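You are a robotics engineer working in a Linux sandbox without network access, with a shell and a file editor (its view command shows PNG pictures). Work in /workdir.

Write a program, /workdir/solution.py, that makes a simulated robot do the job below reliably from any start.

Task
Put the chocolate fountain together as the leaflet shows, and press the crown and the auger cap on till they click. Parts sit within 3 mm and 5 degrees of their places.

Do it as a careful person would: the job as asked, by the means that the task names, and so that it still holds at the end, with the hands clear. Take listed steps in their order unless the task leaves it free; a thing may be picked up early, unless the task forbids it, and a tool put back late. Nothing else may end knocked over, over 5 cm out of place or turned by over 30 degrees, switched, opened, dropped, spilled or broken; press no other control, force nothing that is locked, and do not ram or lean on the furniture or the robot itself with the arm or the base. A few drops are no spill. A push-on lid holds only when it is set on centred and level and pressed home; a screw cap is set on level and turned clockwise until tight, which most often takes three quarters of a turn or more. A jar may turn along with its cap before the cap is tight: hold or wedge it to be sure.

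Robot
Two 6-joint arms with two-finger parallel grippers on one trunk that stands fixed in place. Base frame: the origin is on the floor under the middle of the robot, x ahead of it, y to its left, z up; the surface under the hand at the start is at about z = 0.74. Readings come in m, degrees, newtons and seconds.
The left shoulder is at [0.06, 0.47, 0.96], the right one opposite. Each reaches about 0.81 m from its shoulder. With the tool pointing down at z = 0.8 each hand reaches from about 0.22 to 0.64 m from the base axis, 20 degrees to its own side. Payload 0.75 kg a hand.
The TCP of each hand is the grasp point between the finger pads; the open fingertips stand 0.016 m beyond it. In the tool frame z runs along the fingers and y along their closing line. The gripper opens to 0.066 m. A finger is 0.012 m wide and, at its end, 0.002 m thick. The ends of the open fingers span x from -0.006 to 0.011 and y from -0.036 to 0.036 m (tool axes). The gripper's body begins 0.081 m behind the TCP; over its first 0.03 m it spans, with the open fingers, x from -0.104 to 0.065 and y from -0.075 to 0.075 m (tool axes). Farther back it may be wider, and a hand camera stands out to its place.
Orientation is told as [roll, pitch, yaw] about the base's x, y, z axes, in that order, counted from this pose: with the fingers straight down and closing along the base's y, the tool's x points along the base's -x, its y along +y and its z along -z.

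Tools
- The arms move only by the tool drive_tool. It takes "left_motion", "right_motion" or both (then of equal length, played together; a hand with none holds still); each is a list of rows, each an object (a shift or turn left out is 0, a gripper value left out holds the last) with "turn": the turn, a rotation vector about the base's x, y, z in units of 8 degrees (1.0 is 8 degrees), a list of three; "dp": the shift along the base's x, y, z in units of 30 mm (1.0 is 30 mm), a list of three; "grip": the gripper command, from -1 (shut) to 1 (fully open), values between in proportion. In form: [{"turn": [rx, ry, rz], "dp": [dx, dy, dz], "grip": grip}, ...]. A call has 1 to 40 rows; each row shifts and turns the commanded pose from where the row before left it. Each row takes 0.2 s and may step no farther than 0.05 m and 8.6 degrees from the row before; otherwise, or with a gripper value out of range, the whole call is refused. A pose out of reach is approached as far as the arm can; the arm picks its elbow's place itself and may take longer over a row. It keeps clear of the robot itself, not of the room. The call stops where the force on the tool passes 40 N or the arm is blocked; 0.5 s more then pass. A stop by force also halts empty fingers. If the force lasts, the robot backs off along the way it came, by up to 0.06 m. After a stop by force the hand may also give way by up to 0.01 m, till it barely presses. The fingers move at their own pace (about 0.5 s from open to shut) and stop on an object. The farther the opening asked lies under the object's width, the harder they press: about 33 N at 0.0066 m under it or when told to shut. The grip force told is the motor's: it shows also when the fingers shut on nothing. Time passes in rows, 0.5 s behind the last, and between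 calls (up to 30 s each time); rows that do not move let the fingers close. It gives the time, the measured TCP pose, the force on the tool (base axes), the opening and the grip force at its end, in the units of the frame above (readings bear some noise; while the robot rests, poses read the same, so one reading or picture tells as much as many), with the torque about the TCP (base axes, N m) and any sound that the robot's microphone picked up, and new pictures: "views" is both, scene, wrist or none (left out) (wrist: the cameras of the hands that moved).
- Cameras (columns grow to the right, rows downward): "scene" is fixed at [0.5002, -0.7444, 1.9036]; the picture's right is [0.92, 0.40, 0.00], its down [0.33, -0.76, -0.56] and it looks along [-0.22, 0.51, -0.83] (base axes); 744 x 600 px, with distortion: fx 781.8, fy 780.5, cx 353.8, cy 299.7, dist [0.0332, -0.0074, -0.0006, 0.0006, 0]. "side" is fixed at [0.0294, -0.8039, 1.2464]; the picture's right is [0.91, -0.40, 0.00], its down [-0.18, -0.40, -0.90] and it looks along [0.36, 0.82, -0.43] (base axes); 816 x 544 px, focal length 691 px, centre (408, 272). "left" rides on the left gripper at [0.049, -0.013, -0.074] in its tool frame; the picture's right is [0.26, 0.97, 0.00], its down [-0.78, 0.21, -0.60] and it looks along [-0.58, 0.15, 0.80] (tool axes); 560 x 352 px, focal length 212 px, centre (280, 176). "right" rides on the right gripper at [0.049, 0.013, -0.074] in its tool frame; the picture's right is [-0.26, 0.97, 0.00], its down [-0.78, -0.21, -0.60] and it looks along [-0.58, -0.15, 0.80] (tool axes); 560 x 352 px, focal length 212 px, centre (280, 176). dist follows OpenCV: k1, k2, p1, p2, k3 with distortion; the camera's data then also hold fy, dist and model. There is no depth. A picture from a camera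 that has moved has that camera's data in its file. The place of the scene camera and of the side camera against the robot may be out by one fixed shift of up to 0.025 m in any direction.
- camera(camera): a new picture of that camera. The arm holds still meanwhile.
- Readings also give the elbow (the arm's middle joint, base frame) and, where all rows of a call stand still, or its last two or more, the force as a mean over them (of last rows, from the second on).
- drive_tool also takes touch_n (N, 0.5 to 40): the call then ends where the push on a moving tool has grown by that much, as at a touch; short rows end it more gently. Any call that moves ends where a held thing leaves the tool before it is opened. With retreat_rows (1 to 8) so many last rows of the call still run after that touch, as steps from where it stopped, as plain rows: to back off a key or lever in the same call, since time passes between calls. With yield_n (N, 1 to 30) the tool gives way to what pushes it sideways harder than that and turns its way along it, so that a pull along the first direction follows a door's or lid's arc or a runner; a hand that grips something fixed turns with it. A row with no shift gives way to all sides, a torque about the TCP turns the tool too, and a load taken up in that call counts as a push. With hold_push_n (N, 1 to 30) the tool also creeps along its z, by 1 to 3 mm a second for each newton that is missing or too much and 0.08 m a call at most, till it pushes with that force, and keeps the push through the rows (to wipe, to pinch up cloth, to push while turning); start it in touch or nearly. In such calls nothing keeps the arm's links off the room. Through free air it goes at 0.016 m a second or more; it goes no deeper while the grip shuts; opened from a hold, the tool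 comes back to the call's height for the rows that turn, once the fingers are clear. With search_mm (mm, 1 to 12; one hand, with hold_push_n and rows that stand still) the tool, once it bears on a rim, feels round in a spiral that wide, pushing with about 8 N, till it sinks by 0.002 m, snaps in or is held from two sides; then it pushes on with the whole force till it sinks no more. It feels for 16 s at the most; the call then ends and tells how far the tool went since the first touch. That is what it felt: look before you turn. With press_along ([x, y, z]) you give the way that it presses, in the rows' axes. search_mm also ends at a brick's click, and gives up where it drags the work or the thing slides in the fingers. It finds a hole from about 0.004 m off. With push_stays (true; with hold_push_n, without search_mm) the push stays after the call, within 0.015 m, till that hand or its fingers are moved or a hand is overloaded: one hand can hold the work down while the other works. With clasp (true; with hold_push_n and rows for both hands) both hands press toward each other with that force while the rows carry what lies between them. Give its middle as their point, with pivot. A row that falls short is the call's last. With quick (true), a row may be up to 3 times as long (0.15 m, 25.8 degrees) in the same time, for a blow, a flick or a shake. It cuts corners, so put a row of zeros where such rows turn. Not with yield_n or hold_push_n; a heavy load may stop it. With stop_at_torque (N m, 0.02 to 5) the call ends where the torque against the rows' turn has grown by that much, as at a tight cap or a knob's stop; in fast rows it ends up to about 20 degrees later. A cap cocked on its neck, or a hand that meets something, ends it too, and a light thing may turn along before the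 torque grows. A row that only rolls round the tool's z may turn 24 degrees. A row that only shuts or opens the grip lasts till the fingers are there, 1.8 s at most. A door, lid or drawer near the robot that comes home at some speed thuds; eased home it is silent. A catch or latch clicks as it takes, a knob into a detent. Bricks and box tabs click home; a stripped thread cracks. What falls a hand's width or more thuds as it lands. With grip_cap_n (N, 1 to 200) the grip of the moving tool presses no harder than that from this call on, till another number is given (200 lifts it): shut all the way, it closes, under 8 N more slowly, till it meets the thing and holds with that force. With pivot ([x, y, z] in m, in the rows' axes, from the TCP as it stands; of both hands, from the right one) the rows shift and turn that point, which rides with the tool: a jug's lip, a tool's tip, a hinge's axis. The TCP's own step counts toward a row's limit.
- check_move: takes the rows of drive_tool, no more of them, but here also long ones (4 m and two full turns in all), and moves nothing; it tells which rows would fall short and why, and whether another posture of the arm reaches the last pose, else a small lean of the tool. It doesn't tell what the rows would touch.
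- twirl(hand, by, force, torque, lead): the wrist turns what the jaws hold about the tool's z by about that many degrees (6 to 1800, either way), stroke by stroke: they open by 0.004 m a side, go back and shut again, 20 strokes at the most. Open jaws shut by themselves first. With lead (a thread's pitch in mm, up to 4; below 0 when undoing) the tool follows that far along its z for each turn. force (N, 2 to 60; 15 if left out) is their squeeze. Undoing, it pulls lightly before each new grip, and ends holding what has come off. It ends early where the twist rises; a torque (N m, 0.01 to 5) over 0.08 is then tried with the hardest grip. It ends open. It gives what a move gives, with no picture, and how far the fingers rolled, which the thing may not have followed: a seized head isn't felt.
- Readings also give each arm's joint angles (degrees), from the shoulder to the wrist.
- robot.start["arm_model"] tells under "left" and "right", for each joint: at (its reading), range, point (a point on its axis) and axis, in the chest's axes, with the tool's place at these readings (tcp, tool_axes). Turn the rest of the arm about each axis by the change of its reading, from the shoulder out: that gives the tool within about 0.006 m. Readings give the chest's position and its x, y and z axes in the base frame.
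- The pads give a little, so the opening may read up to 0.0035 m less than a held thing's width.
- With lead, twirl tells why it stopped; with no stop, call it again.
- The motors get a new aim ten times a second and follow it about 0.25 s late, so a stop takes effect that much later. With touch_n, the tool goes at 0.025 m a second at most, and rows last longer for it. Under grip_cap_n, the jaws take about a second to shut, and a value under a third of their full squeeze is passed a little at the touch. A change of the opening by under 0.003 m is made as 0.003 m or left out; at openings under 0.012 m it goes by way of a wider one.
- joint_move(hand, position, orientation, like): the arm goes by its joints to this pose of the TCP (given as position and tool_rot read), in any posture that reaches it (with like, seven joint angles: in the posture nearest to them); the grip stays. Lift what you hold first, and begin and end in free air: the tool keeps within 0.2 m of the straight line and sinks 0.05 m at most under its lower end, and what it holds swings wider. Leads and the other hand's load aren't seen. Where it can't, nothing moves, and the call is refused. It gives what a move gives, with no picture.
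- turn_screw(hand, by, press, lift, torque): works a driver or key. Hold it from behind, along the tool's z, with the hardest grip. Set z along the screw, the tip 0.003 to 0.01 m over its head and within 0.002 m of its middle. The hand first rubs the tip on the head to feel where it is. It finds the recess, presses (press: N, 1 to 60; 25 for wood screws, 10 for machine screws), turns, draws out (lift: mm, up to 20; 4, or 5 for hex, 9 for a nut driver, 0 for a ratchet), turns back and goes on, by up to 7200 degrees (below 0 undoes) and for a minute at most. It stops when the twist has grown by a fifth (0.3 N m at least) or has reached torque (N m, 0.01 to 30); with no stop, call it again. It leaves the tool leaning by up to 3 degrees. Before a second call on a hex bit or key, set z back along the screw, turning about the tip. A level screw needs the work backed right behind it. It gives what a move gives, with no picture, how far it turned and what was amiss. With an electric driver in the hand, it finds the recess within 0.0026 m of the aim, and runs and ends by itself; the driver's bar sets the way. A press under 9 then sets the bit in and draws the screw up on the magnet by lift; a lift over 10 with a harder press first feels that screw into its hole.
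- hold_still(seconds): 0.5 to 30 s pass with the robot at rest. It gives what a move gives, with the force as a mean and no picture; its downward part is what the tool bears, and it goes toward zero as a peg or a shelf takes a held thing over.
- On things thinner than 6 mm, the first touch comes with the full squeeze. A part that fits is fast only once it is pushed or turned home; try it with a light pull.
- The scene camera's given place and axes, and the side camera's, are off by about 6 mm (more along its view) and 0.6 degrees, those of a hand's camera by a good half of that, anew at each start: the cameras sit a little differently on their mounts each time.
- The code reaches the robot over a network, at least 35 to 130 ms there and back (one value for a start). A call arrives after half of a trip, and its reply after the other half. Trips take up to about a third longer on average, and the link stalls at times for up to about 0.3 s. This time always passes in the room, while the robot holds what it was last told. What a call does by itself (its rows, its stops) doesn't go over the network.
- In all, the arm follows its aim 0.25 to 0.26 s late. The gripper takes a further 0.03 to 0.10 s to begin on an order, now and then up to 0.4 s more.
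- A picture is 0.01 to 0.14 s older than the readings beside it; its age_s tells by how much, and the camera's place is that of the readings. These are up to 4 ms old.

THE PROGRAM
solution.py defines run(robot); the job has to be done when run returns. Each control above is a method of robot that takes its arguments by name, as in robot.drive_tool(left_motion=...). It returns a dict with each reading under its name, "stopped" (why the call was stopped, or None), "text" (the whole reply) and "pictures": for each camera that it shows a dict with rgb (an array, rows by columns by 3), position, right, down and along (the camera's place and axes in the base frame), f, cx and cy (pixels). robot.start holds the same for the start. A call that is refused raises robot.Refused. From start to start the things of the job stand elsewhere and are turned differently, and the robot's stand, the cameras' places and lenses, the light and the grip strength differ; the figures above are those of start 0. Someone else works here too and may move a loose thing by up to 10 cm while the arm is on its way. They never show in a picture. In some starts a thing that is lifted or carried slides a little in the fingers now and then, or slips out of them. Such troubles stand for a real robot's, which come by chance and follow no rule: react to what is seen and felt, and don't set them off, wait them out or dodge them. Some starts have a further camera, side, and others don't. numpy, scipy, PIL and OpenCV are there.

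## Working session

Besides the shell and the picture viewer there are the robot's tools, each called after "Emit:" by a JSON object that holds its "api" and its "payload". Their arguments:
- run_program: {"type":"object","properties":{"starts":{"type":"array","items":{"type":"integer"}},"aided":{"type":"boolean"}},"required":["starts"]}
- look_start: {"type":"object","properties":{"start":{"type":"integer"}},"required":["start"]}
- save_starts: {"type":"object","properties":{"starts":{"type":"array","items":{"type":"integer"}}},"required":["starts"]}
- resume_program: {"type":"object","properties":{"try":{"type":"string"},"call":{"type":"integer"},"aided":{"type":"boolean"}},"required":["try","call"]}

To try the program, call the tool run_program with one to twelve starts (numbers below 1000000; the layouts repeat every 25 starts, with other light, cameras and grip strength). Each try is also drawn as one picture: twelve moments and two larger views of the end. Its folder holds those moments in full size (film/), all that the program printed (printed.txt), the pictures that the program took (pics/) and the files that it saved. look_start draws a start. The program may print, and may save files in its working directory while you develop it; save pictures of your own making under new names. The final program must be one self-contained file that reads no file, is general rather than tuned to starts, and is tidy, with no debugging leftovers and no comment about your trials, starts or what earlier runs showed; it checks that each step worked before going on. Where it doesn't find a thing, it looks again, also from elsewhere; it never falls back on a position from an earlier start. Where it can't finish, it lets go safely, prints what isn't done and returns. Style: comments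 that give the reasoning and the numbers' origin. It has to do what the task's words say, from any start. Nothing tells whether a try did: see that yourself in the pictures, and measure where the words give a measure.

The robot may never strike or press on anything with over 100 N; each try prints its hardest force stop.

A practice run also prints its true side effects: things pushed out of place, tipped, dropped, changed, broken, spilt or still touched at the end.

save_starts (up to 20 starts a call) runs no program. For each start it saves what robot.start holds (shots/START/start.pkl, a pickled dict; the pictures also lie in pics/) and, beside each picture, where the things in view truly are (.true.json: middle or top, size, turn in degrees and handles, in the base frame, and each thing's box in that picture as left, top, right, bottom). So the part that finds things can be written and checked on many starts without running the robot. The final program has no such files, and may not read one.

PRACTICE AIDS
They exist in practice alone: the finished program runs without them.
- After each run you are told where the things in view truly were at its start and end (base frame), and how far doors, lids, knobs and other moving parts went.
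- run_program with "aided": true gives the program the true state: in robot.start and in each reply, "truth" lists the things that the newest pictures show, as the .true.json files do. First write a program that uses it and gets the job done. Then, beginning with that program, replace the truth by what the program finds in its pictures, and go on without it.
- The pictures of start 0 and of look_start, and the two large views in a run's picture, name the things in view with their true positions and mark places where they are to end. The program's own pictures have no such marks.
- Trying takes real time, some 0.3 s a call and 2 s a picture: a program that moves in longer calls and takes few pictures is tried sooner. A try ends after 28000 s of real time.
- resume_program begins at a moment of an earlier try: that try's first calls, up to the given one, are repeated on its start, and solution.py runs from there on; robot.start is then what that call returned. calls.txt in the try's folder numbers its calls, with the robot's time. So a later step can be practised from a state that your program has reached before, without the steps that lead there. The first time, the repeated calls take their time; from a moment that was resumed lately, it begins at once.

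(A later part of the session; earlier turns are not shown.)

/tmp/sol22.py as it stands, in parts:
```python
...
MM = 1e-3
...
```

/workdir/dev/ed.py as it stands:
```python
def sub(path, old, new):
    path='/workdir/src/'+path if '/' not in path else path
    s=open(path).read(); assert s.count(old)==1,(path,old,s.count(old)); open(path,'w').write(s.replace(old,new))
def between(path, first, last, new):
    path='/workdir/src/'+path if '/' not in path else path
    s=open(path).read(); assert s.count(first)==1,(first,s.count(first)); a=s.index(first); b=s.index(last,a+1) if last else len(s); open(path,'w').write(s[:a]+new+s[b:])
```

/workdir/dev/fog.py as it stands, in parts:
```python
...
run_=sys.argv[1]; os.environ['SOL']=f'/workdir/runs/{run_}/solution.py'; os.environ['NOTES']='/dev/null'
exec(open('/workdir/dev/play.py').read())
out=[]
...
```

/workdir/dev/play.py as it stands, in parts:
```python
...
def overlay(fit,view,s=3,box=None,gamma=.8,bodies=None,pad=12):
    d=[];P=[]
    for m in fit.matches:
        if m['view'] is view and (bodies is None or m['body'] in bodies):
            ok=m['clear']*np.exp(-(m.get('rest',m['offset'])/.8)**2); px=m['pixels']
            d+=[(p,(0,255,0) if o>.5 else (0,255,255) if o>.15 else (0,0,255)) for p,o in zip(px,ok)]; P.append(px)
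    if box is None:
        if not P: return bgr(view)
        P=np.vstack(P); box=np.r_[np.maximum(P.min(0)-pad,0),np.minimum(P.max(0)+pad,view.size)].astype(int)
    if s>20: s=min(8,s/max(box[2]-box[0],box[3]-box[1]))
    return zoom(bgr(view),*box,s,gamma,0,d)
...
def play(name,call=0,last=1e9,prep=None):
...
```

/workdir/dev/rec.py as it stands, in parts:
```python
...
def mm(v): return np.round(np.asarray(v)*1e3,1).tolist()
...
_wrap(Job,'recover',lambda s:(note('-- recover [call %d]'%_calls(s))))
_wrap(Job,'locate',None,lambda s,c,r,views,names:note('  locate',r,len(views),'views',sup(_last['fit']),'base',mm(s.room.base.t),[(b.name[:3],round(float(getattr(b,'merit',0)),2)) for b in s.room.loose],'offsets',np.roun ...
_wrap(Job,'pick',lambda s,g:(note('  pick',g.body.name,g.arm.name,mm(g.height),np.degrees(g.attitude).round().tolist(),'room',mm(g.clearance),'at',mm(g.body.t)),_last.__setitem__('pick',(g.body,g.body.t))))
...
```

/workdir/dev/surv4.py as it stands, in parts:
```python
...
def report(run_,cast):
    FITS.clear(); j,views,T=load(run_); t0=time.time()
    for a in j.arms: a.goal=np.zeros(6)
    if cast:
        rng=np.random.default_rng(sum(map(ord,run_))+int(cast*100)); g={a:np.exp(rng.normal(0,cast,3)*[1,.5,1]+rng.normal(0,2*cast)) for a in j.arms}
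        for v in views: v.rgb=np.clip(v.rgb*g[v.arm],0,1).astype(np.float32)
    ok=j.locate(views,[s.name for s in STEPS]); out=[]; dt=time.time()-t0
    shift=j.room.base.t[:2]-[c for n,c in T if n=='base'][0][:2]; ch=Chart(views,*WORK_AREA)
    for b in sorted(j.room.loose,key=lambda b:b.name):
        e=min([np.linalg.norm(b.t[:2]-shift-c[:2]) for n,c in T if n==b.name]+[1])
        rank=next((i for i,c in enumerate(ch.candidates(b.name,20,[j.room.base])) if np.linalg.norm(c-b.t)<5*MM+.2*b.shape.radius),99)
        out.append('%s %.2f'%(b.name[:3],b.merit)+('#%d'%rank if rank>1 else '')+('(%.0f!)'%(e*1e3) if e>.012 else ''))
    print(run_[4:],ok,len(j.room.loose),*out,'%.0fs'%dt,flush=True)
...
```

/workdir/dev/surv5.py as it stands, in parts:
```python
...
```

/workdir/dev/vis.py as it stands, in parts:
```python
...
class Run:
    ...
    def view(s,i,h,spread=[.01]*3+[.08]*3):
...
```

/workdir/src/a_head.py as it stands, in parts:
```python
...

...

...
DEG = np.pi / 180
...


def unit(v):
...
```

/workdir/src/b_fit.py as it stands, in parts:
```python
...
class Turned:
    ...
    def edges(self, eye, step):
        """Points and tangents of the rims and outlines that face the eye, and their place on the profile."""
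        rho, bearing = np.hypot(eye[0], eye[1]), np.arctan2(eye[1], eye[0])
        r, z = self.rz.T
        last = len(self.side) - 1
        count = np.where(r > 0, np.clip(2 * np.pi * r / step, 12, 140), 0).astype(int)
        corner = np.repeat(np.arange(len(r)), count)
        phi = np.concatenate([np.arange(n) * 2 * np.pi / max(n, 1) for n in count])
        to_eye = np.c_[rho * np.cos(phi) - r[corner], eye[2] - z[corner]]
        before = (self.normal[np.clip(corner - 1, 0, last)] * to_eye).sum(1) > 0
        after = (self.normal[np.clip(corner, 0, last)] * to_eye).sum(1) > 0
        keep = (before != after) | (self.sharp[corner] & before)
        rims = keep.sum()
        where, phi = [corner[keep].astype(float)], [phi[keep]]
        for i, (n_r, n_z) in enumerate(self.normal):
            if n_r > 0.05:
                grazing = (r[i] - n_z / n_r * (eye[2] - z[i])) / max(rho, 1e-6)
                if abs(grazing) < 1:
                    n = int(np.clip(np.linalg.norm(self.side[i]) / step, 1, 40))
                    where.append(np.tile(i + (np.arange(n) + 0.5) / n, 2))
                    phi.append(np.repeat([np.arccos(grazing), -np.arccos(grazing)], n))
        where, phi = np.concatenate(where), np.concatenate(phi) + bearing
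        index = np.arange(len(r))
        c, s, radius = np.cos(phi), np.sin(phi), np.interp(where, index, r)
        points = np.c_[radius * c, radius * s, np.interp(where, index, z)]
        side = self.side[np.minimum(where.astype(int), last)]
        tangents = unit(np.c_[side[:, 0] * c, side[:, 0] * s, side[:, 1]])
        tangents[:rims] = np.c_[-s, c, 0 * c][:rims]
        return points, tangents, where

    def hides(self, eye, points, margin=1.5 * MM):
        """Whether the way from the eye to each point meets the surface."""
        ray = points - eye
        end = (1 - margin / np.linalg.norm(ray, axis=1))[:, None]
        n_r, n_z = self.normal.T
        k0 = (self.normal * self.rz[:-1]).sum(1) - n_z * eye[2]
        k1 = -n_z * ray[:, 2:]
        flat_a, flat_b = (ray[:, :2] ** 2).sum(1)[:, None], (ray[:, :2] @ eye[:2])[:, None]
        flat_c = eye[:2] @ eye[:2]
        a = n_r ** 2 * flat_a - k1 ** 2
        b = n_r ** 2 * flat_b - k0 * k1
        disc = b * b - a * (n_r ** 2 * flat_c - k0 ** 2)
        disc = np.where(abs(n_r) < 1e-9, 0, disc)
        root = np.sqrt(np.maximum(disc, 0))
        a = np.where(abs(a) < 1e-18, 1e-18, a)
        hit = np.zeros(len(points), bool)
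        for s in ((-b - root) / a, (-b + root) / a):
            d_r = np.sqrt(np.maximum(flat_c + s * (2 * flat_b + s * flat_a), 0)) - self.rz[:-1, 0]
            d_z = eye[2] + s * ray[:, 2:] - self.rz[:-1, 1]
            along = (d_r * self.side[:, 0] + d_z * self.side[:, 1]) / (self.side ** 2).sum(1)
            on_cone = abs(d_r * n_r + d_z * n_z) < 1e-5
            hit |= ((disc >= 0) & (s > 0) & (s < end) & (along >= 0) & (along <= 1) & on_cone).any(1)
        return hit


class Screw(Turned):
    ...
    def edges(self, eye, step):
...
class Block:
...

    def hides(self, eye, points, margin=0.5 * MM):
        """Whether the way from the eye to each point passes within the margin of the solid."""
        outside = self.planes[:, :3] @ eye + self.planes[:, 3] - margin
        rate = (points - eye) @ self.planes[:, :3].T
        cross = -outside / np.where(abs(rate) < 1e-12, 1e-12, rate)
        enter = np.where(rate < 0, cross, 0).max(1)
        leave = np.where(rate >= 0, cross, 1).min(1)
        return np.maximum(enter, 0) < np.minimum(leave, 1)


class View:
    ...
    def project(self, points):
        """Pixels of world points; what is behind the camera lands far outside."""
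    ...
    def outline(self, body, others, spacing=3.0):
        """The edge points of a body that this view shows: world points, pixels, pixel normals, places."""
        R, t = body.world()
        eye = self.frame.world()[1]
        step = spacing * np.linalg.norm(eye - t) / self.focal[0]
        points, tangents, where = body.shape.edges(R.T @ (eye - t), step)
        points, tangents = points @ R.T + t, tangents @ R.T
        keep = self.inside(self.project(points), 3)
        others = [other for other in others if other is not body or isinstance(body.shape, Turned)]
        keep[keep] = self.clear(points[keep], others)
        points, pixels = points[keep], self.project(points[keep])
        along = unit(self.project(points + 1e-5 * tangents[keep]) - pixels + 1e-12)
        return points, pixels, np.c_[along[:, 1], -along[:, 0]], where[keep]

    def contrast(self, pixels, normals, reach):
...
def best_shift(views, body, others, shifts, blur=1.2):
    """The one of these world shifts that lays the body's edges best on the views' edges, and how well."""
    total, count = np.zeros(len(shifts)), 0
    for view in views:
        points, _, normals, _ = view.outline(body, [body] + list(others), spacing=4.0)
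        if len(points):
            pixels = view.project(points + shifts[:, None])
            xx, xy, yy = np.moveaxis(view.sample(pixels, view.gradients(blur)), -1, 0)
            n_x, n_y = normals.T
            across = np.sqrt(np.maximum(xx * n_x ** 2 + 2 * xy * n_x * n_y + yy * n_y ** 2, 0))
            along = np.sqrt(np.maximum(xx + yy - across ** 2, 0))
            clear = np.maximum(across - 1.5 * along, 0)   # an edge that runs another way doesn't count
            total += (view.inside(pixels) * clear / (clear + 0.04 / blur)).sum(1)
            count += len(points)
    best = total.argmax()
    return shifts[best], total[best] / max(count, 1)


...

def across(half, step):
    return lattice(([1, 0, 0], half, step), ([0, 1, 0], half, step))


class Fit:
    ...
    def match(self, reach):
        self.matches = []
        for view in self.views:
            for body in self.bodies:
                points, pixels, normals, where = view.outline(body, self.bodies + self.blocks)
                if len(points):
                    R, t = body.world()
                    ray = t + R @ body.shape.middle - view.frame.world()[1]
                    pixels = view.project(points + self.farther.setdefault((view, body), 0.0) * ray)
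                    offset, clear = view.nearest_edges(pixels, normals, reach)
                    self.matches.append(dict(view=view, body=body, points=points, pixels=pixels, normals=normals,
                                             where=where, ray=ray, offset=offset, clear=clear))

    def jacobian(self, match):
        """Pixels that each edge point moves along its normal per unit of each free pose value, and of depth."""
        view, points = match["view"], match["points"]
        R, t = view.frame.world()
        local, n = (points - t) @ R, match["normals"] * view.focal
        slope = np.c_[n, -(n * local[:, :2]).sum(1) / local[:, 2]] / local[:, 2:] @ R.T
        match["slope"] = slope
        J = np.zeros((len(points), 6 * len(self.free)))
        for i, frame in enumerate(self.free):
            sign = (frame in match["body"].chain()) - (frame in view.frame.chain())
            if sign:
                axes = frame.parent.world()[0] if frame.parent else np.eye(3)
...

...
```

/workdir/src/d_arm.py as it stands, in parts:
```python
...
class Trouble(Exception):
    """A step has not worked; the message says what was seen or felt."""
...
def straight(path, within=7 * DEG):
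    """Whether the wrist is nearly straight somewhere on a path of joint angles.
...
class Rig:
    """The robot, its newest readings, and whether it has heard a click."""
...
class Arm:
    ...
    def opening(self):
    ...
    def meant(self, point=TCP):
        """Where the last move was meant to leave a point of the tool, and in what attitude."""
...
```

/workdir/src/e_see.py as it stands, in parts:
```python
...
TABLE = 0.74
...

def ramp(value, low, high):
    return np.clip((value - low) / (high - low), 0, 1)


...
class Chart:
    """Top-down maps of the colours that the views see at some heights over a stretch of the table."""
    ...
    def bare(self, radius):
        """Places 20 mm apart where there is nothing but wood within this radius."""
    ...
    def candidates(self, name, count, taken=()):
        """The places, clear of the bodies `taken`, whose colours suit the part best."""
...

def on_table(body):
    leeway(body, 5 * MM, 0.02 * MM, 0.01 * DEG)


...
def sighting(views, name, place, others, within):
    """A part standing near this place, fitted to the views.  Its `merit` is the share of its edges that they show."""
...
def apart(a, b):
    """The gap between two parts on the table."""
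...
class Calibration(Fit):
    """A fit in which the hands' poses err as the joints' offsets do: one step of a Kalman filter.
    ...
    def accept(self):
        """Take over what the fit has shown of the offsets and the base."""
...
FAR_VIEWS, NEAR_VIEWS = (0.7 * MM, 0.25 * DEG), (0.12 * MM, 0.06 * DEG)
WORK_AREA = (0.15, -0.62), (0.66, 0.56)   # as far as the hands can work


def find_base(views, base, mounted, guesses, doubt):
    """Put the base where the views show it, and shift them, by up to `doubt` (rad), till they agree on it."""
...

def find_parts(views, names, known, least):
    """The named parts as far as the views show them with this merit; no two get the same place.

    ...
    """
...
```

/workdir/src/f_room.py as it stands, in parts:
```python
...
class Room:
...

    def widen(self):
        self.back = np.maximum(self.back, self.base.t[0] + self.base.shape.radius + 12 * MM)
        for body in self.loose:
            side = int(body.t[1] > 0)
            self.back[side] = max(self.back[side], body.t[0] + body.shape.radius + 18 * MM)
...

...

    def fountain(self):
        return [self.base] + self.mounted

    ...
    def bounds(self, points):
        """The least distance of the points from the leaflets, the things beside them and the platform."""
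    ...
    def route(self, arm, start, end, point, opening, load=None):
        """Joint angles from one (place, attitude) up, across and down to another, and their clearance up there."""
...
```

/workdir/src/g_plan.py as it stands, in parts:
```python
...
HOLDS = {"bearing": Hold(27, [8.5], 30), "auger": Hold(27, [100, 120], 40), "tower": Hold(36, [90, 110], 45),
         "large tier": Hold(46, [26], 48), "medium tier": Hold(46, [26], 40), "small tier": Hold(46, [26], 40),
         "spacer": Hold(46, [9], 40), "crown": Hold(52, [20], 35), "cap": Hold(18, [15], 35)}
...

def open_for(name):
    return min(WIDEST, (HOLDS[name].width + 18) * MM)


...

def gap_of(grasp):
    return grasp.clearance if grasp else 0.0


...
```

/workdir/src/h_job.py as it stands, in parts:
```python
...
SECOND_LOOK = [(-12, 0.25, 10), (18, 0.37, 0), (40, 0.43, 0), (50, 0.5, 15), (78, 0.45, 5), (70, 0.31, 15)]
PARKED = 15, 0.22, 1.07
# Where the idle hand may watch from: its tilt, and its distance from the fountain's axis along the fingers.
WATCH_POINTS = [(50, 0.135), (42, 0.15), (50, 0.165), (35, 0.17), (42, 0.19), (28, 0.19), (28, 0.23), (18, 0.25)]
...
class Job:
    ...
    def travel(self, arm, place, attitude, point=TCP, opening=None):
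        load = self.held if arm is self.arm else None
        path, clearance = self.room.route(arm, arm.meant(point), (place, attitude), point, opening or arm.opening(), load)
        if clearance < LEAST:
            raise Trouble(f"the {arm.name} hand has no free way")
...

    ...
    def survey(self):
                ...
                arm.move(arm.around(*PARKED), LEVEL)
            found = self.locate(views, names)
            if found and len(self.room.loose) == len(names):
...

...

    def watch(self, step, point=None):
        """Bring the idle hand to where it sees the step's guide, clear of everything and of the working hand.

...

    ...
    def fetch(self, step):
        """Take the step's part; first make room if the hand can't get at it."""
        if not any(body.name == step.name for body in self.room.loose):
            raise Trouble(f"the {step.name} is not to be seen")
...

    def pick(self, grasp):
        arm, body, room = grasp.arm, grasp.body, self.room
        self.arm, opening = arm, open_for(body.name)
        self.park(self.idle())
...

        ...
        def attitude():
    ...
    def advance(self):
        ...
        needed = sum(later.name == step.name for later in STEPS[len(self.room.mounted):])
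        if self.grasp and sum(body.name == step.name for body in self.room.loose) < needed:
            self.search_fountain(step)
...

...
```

```bash
cd /workdir; PYTHONPATH=dev python - <<'E'
from ed import *
between('e_see.py','def find_parts(',None,'''def find_parts(views, names, known, least, thorough=False):
    """The named parts as far as the views show them with this merit; no two get the same place.

    The places whose colours suit best are tried first.  Colours can mislead,
    so a thorough search goes on to try the whole table, in squares of 50 mm.
    """
    chart, wanted, seen, found = Chart(views, *WORK_AREA), list(names), [], []

    def take(needed):
        for body in sorted(seen, key=lambda body: -body.merit):
            if body.name in wanted and body.merit > needed and all(apart(body, b) > -8 * MM for b in found + known):
                wanted.remove(body.name)
                found.append(body)

    for count in (3, 15):
        seen += [sighting(views, name, place, known + found, 5 * MM + 0.2 * SHAPES[name].radius)
                 for name in SHAPES if name in wanted for place in chart.candidates(name, count, known + found)]
        take(CLEAR)
    if thorough:
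        seen += [sighting(views, name, np.r_[place, TABLE], known + found, 25 * MM)
                 for name in SHAPES if name in wanted for place in chart.grid[10::20, 10::20].reshape(-1, 2)]
    take(least)
    return found


''')
sub('e_see.py','''WORK_AREA = (0.15, -0.62), (0.66, 0.56)   # as far as the hands can work
''','''WORK_AREA = (0.15, -0.62), (0.66, 0.56)   # as far as the hands can work
CLEAR = 0.53   # a true part shows over half of its edges, a look-alike among the other things less than half
''')
sub('f_room.py','''    def widen(self):
        self.back = np.maximum(self.back, self.base.t[0] + self.base.shape.radius + 12 * MM)
        for body in self.loose:
''','''    def widen(self, parts):
        self.back = np.maximum(self.back, self.base.t[0] + self.base.shape.radius + 12 * MM)
        for body in parts:
''')
between('h_job.py','            found = self.locate(views, names)','    def watch(','''            if self.locate(views, names, thorough=stops is SECOND_LOOK):
                break

    def locate(self, views, names, thorough):
        """Find the base and the named parts in the views, and with them the arms' offsets.  Gives whether all are clear."""
        room, before = self.room, self.room.base.t
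        self.rig.doubt = Rig.FIRST_DOUBT / (9 if self.base_seen else 1)
        if not find_base(views, room.base, room.mounted, *(([before], 0.02) if self.base_seen else ([], 0.12))):
            room.base.t = before
            if thorough:
                raise Trouble("the base is not to be seen")
            return False
        # The parts that are found at first bring the views into line, so that all can be found.
        for least, everywhere, reaches in ((0.35, False, (6, 5, 4, 3, 2)), (0.42, thorough, (3, 2, 1.5))):
            parts = find_parts(views, names, room.fountain(), least, everywhere)
            for body in parts:
                on_table(body)
            fit = Calibration(views, room.base, room.fountain() + parts, [], reaches, FAR_VIEWS)
        fit.accept()
        for arm in self.arms:
            arm.survey_offset = arm.offset
        clear = [body for body in parts if body.merit > CLEAR]
        room.widen(clear)
        # What isn't clear now stays where it was last seen; a doubtful match isn't followed in among the other things.
        others, room.loose = room.loose + [body for body in parts if room.bounds(body.t[None]) > 0], list(clear)
        for body in others:
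            if room.count(body.name) < names.count(body.name) and all(apart(body, b) > 0 for b in room.loose):
                room.loose.append(body)
        room.widen(room.loose)
        room.bare, self.base_seen = Chart(views, *WORK_AREA).bare(0.025), True
        return len(clear) + sum(map(room.on_fountain, room.loose)) == len(names)

''')
sub('f_room.py','''    def fountain(self):
''','''    def count(self, name):
        """How many loose parts of this name there are."""
        return sum(body.name == name for body in self.loose)

    def fountain(self):
''')
sub('h_job.py',"if not any(body.name == step.name for body in self.room.loose):","if not self.room.count(step.name):")
sub('h_job.py',"if self.grasp and sum(body.name == step.name for body in self.room.loose) < needed:","if self.grasp and self.room.count(step.name) < needed:")
E
sed -i "s/lambda s,c,r,views,names:note('  locate'/lambda s,c,r,views,names,**k:note('  locate'/" dev/rec.py
sed -i 's/j.locate(views,\[s.name for s in STEPS\])/j.locate(views,[s.name for s in STEPS],thorough=bool(os.environ.get("TH")))/' dev/surv4.py dev/surv5.py dev/surv2.py
sh dev/build.sh; tail -c 300 src/e_see.py; head -c 200 src/f_room.py
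ls /tmp/surv_*.pkl | sed 's/.*surv_//;s/.pkl//' | grep "030_\|029_start10[0-4]" | xargs -P2 -n9 timeout 560 python dev/surv4.py 0.1
```

```text
ates(name, count, known + found)]
        take(CLEAR)
    if thorough:
        seen += [sighting(views, name, np.r_[place, TABLE], known + found, 25 * MM)
                 for name in SHAPES if name in wanted for place in chart.grid[10::20, 10::20].reshape(-1, 2)]
    take(least)
    return found


# ---------------------------------------------------------------------------
# Room for the hands
# ---------------------------------------------------------------------------

def skin(corners, spacstart116 True 10 aug 0.64 bea 0.79 cap 0.74 cro 0.68 lar 0.77 med 0.78 sma 0.78#2 spa 0.68 spa 0.62 tow 0.80 13s
start100 True 10 aug 0.59 bea 0.53 cap 0.65 cro 0.65 lar 0.73 med 0.70 sma 0.59#4 spa 0.61 spa 0.61 tow 0.63 15s
start117 True 10 aug 0.69 bea 0.79 cap 0.74#7 cro 0.79 lar 0.77 med 0.75 sma 0.78 spa 0.79 spa 0.79 tow 0.80 15s
start101 False 10 aug 0.59 bea 0.81 cap 0.76 cro 0.49 lar 0.69 med 0.65 sma 0.73 spa 0.63 spa 0.52 tow 0.73 16s
start118 False 10 aug 0.67 bea 0.81 cap 0.86 cro 0.81 lar 0.82 med 0.82 sma 0.77#2 spa 0.77 spa 0.69 tow 0.49 14s
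start102 True 10 aug 0.69#5 bea 0.86 cap 0.68 cro 0.72 lar 0.86 med 0.83 sma 0.86 spa 0.75 spa 0.72 tow 0.84 14s
start119 True 10 aug 0.70#7 bea 0.77 cap 0.78 cro 0.72 lar 0.79 med 0.81 sma 0.76 spa 0.79 spa 0.74 tow 0.84 14s
start103 True 10 aug 0.66#6 bea 0.77 cap 0.80 cro 0.70 lar 0.82 med 0.83 sma 0.87 spa 0.71 spa 0.65 tow 0.75 13s
start120 True 10 aug 0.69 bea 0.82 cap 0.83 cro 0.74 lar 0.81 med 0.78 sma 0.84 spa 0.76 spa 0.76 tow 0.81 12s
start104 True 10 aug 0.53#6 bea 0.77 cap 0.75 cro 0.73 lar 0.80 med 0.83 sma 0.80 spa 0.61 spa 0.57 tow 0.74 16s
start121 False 9 aug 0.54#99 bea 0.74 cap 0.71 cro 0.74 lar 0.74 med 0.81 sma 0.78#3 spa 0.79 spa 0.62 16s
start112 True 10 aug 0.67 bea 0.82 cap 0.82 cro 0.71 lar 0.76 med 0.77 sma 0.88 spa 0.70 spa 0.70 tow 0.79 12s
start122 True 10 aug 0.69 bea 0.76 cap 0.58 cro 0.69 lar 0.73 med 0.74 sma 0.85#2 spa 0.84 spa 0.69 tow 0.78#4 14s
start113 True 10 aug 0.66 bea 0.68 cap 0.61 cro 0.69 lar 0.77 med 0.84 sma 0.64 spa 0.76 spa 0.74 tow 0.59#2 14s
start123 True 10 aug 0.73#2 bea 0.83 cap 0.83 cro 0.80 lar 0.84 med 0.83 sma 0.86 spa 0.74 spa 0.72 tow 0.83 14s
start114 False 10 aug 0.49 bea 0.71 cap 0.70 cro 0.68 lar 0.73 med 0.72 sma 0.72 spa 0.68 spa 0.61 tow 0.68 16s
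start115 True 10 aug 0.65 bea 0.77 cap 0.71 cro 0.71 lar 0.73 med 0.79 sma 0.82 spa 0.73 spa 0.63 tow 0.74 9s
```

```bash
cd /workdir; awk 'length>120{print FILENAME":"FNR": "length": "$0}' src/*.py; python -m pyflakes --version 2>&1; python -m pycodestyle --version 2>&1; cat src/[a-y]_*.py > /tmp/clean.py; python - <<'E'
import ast,collections,re
src=open('/tmp/clean.py').read(); t=ast.parse(src)
defs=[n.name for n in ast.walk(t) if isinstance(n,(ast.FunctionDef,ast.ClassDef))]+[x.id for n in t.body if isinstance(n,ast.Assign) for y in n.targets for x in ast.walk(y) if isinstance(x,ast.Name)]
attrs={n.attr for n in ast.walk(t) if isinstance(n,ast.Attribute) and isinstance(n.ctx,ast.Store)}
loads=collections.Counter([n.id for n in ast.walk(t) if isinstance(n,ast.Name) and isinstance(n.ctx,ast.Load)]+[n.attr for n in ast.walk(t) if isinstance(n,ast.Attribute) and isinstance(n.ctx,ast.Load)])
print('unused',[d for d in set(defs)|attrs if not loads[d]])
for k in re.findall(r'match\["(\w+)"\] =|(\w+)=\w+[,)]',src)[:0]: pass
for key in ('slope','where','pixels','points','normals','ray','offset','clear','rest'): print(key,len(re.findall(r'\["%s"\]'%key,src)))
E
grep -n "where" src/b_fit.py | head -30
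```

```text
src/g_plan.py:46: 122:         self.awkward = (awkward + (abs(tilt - HOLDS[body.name].tilt * DEG) + 2 * abs(roll) + 0.3 * abs(attitude[2])) / DEG
src/h_job.py:44: 122:         path, clearance = self.room.route(arm, arm.meant(point), (place, attitude), point, opening or arm.opening(), load)
src/h_job.py:87: 124:         """Find the base and the named parts in the views, and with them the arms' offsets.  Gives whether all are clear."""
python3.13: No module named pyflakes
python3.13: No module named pycodestyle
unused []
slope 1
where 0
pixels 0
points 1
normals 1
ray 1
offset 2
clear 2
rest 4
60:        count = np.where(r > 0, np.clip(2 * np.pi * r / step, 12, 140), 0).astype(int)
68:        where, phi = [corner[keep].astype(float)], [phi[keep]]
74:                    where.append(np.tile(i + (np.arange(n) + 0.5) / n, 2))
76:        where, phi = np.concatenate(where), np.concatenate(phi) + bearing
78:        c, s, radius = np.cos(phi), np.sin(phi), np.interp(where, index, r)
79:        points = np.c_[radius * c, radius * s, np.interp(where, index, z)]
80:        side = self.side[np.minimum(where.astype(int), last)]
83:        return points, tangents, where
97:        disc = np.where(abs(n_r) < 1e-9, 0, disc)
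99:        a = np.where(abs(a) < 1e-18, 1e-18, a)
120:        points, tangents, where = super().edges(eye, step)
129:        return np.vstack([points, rim]), np.vstack([tangents, along]), np.r_[where, -1 - share]
155:        points, tangents, where = [np.zeros((0, 3))], [np.zeros((0, 3))], [np.zeros(0)]
160:            where.append(i + share)
161:        return np.vstack(points), np.vstack(tangents), np.concatenate(where)
167:        cross = -outside / np.where(abs(rate) < 1e-12, 1e-12, rate)
168:        enter = np.where(rate < 0, cross, 0).max(1)
169:        leave = np.where(rate >= 0, cross, 1).min(1)
194:        return np.where(local[..., 2:] > 0.01, xy * self.focal + self.centre, -1e4)
233:        points, tangents, where = body.shape.edges(R.T @ (eye - t), step)
240:        return points, pixels, np.c_[along[:, 1], -along[:, 0]], where[keep]
326:                points, pixels, normals, where = view.outline(body, self.bodies + self.blocks)
333:                                             where=where, ray=ray, offset=offset, clear=clear))
```

```bash
cd /workdir; PYTHONPATH=dev python - <<'E'
from ed import *
s=open('src/a_head.py').read()
open('src/a_head.py','w').write('''"""Put a chocolate fountain together with two soft, loosely calibrated arms.

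The bores have a millimetre of play or less, while the hands are several
millimetres and degrees from where they are read.  So everything is measured
with the hands' cameras: the parts' outlines are fitted to the pictures, and
the same fits keep the joints' offsets up to date.

1. Both hands look over the table for the base and the loose parts.
2. For each step of the leaflet the roomiest grasp is planned; a part that is
   in the way is moved first.  The part is looked at again just before the
   fingers close, and once more in the hand.
3. One hand threads the part onto its guide and lowers it to its seat while
   the other one watches from the side.  Both check that it sits there.
4. The crown and the cap are pressed until the microphone hears them click.

A step that fails raises Trouble.  The hands are then cleared, the table is
looked over again, and the step begins anew.

Lengths are in metres and angles in radians unless a comment says otherwise.
"""

'''+s)
# the place of each edge point on its shape isn't used
sub('b_fit.py','"""Points and tangents of the rims and outlines that face the eye, and their place on the profile."""','"""Points, about a step apart, and tangents of the rims and outlines that face the eye."""')
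sub('b_fit.py','''        where, phi = [corner[keep].astype(float)], [phi[keep]]
''','''        where, phi = [corner[keep].astype(float)], [phi[keep]]   # each point's place along the profile, and round it
''')
sub('b_fit.py','''        return points, tangents, where

    def hides(self, eye, points, margin=1.5 * MM):
        """Whether the way from the eye to each point meets the surface."""
''','''        return points, tangents

    def hides(self, eye, points, margin=1.5 * MM):
        """Whether the way from the eye to each point meets the surface: a quadratic for each cone of the profile."""
''')
sub('b_fit.py',"points, tangents, where = super().edges(eye, step)","points, tangents = super().edges(eye, step)")
sub('b_fit.py',"np.vstack([tangents, along]), np.r_[where, -1 - share]","np.vstack([tangents, along])")
sub('b_fit.py','''    def hides(self, eye, points, margin=1.5 * MM):
        ray = points - eye
        a, b =''','''    def hides(self, eye, points, margin=1.5 * MM):
        """The flight hides a point if the way there gets from one of its turns into the next."""
        ray = points - eye
        a, b =''')
between('b_fit.py',"        points, tangents, where = [np.zeros((0, 3))]","    def hides(self, eye, points, margin=0.5",'''        points, tangents = [np.zeros((0, 3))], [np.zeros((0, 3))]
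        for a, b in self.lines:
            share = np.linspace(0.12, 0.88, int(np.clip(np.linalg.norm(b - a) / step, 8, 30)))   # the corners are round
            points.append(a + share[:, None] * (b - a))
            tangents.append(np.tile(unit(b - a), (len(share), 1)))
        return np.vstack(points), np.vstack(tangents)

''')
sub('b_fit.py','''"""The edge points of a body that this view shows: world points, pixels, pixel normals, places."""''','''"""The edge points of a body that this view shows, so many pixels apart, and their normals in the picture."""''')
sub('b_fit.py',"points, tangents, where = body.shape.edges(","points, tangents = body.shape.edges(")
sub('b_fit.py','''        points, pixels = points[keep], self.project(points[keep])
        along = unit(self.project(points + 1e-5 * tangents[keep]) - pixels + 1e-12)
        return points, pixels, np.c_[along[:, 1], -along[:, 0]], where[keep]
''','''        points, tangents = points[keep], tangents[keep]
        along = unit(self.project(points + 1e-5 * tangents) - self.project(points) + 1e-12)
        return points, np.c_[along[:, 1], -along[:, 0]]
''')
sub('b_fit.py',"points, _, normals, _ = view.outline(","points, normals = view.outline(")
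sub('b_fit.py',"points, pixels, normals, where = view.outline(","points, normals = view.outline(")
sub('b_fit.py','''dict(view=view, body=body, points=points, pixels=pixels, normals=normals,
                                             where=where, ray=ray, offset=offset, clear=clear))''','''dict(view=view, body=body, points=points, normals=normals, ray=ray,
                                             offset=offset, clear=clear))''')
sub('b_fit.py','''        match["slope"] = slope
''','')
sub('b_fit.py','''            across = np.sqrt(np.maximum(xx * n_x ** 2 + 2 * xy * n_x * n_y + yy * n_y ** 2, 0))
            along = np.sqrt(np.maximum(xx + yy - across ** 2, 0))
            clear = np.maximum(across - 1.5 * along, 0)''','''            crosswise = np.sqrt(np.maximum(xx * n_x ** 2 + 2 * xy * n_x * n_y + yy * n_y ** 2, 0))
            lengthwise = np.sqrt(np.maximum(xx + yy - crosswise ** 2, 0))
            clear = np.maximum(crosswise - 1.5 * lengthwise, 0)''')
sub('b_fit.py','''def across(half, step):
''','''def across(half, step):
    """Level shifts in a square."""
''')
# only the hands' cameras are used, and they have no distortion
print(open('start0/pics/000_left.json').read()[:600])
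sub('g_plan.py','''        self.awkward = (awkward + (abs(tilt - HOLDS[body.name].tilt * DEG) + 2 * abs(roll) + 0.3 * abs(attitude[2])) / DEG
                        + 20 * straight([self.joints], 10 * DEG)
''','''        turned = abs(tilt - HOLDS[body.name].tilt * DEG) + 2 * abs(roll) + 0.3 * abs(attitude[2])
        self.awkward = (awkward + turned / DEG + 20 * straight([self.joints], 10 * DEG)
''')
sub('h_job.py','''        load = self.held if arm is self.arm else None
        path, clearance = self.room.route(arm, arm.meant(point), (place, attitude), point, opening or arm.opening(), load)
''','''        """Take a point of the tool to a place, high enough to pass over everything."""
        load, width = self.held if arm is self.arm else None, opening or arm.opening()
        path, clearance = self.room.route(arm, arm.meant(point), (place, attitude), point, width, load)
''')
sub('h_job.py','''"""Find the base and the named parts in the views, and with them the arms' offsets.  Gives whether all are clear."""''','''"""Find the base, the named parts and the arms' offsets in the views.  Gives whether all parts are clear."""''')
s=open('dev/play.py').read().replace("px=m['pixels']","px=m['pixels'] if 'pixels' in m else view.project(m['points']+fit.farther[view,m['body']]*m['ray'])"); open('dev/play.py','w').write(s)
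E
python - <<'E'
import pickle,glob
keys=set()
for f in glob.glob('/workdir/shots/*/start.pkl'):
    s=pickle.load(open(f,'rb'))
    for k in ('left','right'): keys.add((tuple(sorted(s['pictures'][k])),round(s['pictures'][k]['f'])))
for k in sorted(keys)[:40]: print(k)
E
```

```text
{"position": [0.2338, 0.0523, 1.1458], "right": [-0.2513, 0.9677, 0.0147], "down": [0.7803, 0.1936, 0.5946], "along": [0.5726, 0.1609, -0.8039], "f": 211.5, "cx": 280.0, "cy": 176.0, "age_s": 0.051}
(('age_s', 'along', 'cx', 'cy', 'down', 'f', 'position', 'rgb', 'right'), 212)
```

```bash
cd /workdir; PYTHONPATH=dev python - <<'E'
from ed import *
sub('h_job.py','PARKED = 15, 0.22, 1.07\n','PARKED = 15, 0.22, 1.07   # bearing, distance and height at which a hand is out of the other one\'s way\n')
sub('h_job.py','''    def pick(self, grasp):
''','''    def pick(self, grasp):
        """Close in on a part, grip and lift it, and check by the opening and a picture that it is held."""
''')
sub('f_room.py','''    def widen(self, parts):
''','''    def widen(self, parts):
        """Count the table as free up to these parts and a finger's breadth behind them."""
''')
sub('e_see.py','''def on_table(body):
''','''def on_table(body):
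    """Let a fit slide the part, but neither lift nor lean it."""
''')
sub('e_see.py','''def ramp(value, low, high):
''','''def ramp(value, low, high):
    """0 up to `low`, 1 from `high` on."""
''')
sub('g_plan.py','''def open_for(name):
''','''def open_for(name):
    """An opening that leaves 9 mm on either side of the part."""
''')
sub('g_plan.py','''def gap_of(grasp):
''','''def gap_of(grasp):
    """The room round a grasp; there is none without one."""
''')
E
cat > dev/final.sh <<'E'
#!/bin/sh
cd /workdir; cat src/[a-y]_*.py | python -c "import sys; sys.stdout.write(sys.stdin.read().rstrip()+'\n')" > solution.py; python -m py_compile solution.py; awk 'length>120' solution.py; wc -l solution.py; md5sum solution.py
E
sh dev/build.sh; cat > /tmp/a.py <<'E'
import sys; sys.path.insert(0,'/workdir/dev')
exec(open('/workdir/dev/play.py').read())
job=play('030_start112',0,120)
E
python /tmp/a.py | head -5; cut -c1-150 /tmp/notes.txt | head -30; sh dev/final.sh; grep -n -B2 -A1 '^# -----.*' solution.py | grep -c '^'; python - <<'E'
import re
s=open('/workdir/solution.py').read()
print([m.start() for m in re.finditer(r'\n\n\n\n',s)], [s[m.start()-40:m.end()+90] for m in re.finditer(r'[^\n]\n\n# ------',s)])
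E
```

```text
-- recover [call 0]
  locate True 14 views 0.74/8703 base [424.8, -9.8, 739.9] [('sma', 0.88), ('cap', 0.82), ('bea', 0.82), ('tow', 0.79), ('med', 0.77), ('lar', 0.77), 
== [call 38] t=43 bearing
  pick bearing right 8.5 [30.0, 0.0, -45.0] room 22.4 at [342.0, -220.1, 740.0]
  hover moved [0.2, 0.5, -1.8] 0.77/80
    settle z 13 x0 [-0.4, -0.3, -1.3]
    down z 7 [-1.6, 1.2, -0.1] F [-5.7, -6.4, 8.8]
  in hand [-1.9, -0.3, -0.3] turn [0.8, 0.9, -0.5] 0.73 w 24.1
    lowering gap 17.2 [31.0, 2.0, 0.0]
  in hand [-0.2, 0.0, 0.4] turn [-0.5, 0.2, 0.3] 0.79 w 24.1
  see  [-2.8, -0.2, 111.6] [1.3, -0.3] true [-3.0, 0.0, 111.0] tilt 1 0.79/88 0.76/22 | fountain 0.79/313 0.73/394 inn [-0.3, -0.4, 0.3] [-1.8, -0.7, 
    settle z 108 x0 [-0.0, 0.1, -0.2]
  in hand [-0.0, 0.0, 0.1] turn [-0.1, 0.0, 0.0] 0.81 w 24.1
  see  [-0.0, 0.2, 108.2] [-0.3, 0.1] true [0.0, 1.0, 107.0] tilt 1 0.81/88 0.74/22 | fountain 0.80/312 0.73/384 inn [-0.0, 0.1, 0.3] [0.1, -0.2, 0.4]
    settle z 106 x0 [0.2, 0.3, -0.4]
    down z 95 [0.4, -0.3, 0.2] F [0.2, 1.4, 3.7]
  DIP bearing right [0, 0] -6.8
    down z 83 [0.5, -0.2, 0.1] F [1.1, 1.0, 3.5]
    down z 73 [0.7, 0.2, 5.8] F [-3.4, -4.4, 12.0]
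  released
  on guide 0.71 [1.1, 0.5, 77.8] [-0.7, -0.4]
  see  [0.7, 0.3, 77.6] [-0.8, -0.3] true [0.0, 1.0, 78.0] tilt 0 0.73/73 0.70/42 | fountain 0.71/359 0.73/386 inn [-0.2, -0.0, -0.3] [0.1, -0.0, 0.1]
== [call 60] t=88 auger
  pick auger left 120.0 [40.0, 0.0, 15.0] room 24.9 at [469.9, 177.8, 740.0]
  hover moved [0.4, 1.0, 1.6] 0.59/213
    settle z 127 x0 [0.3, 0.0, -1.1]
    down z 122 [0.8, 0.5, -0.7] F [-5.1, 3.7, 2.2]
  in hand [-0.0, -0.2, -0.5] turn [0.7, 0.3, 0.3] 0.73 w 25.2
    lowering gap 53.4 [40.0, 0.0, 0.0]
  in hand [0.2, 0.4, -0.1] turn [0.1, 0.2, 0.4] 0.79 w 25.2
1947 solution.py
21c9605c583abc12ffefad822a6c46e8  solution.py
48
[] []
```

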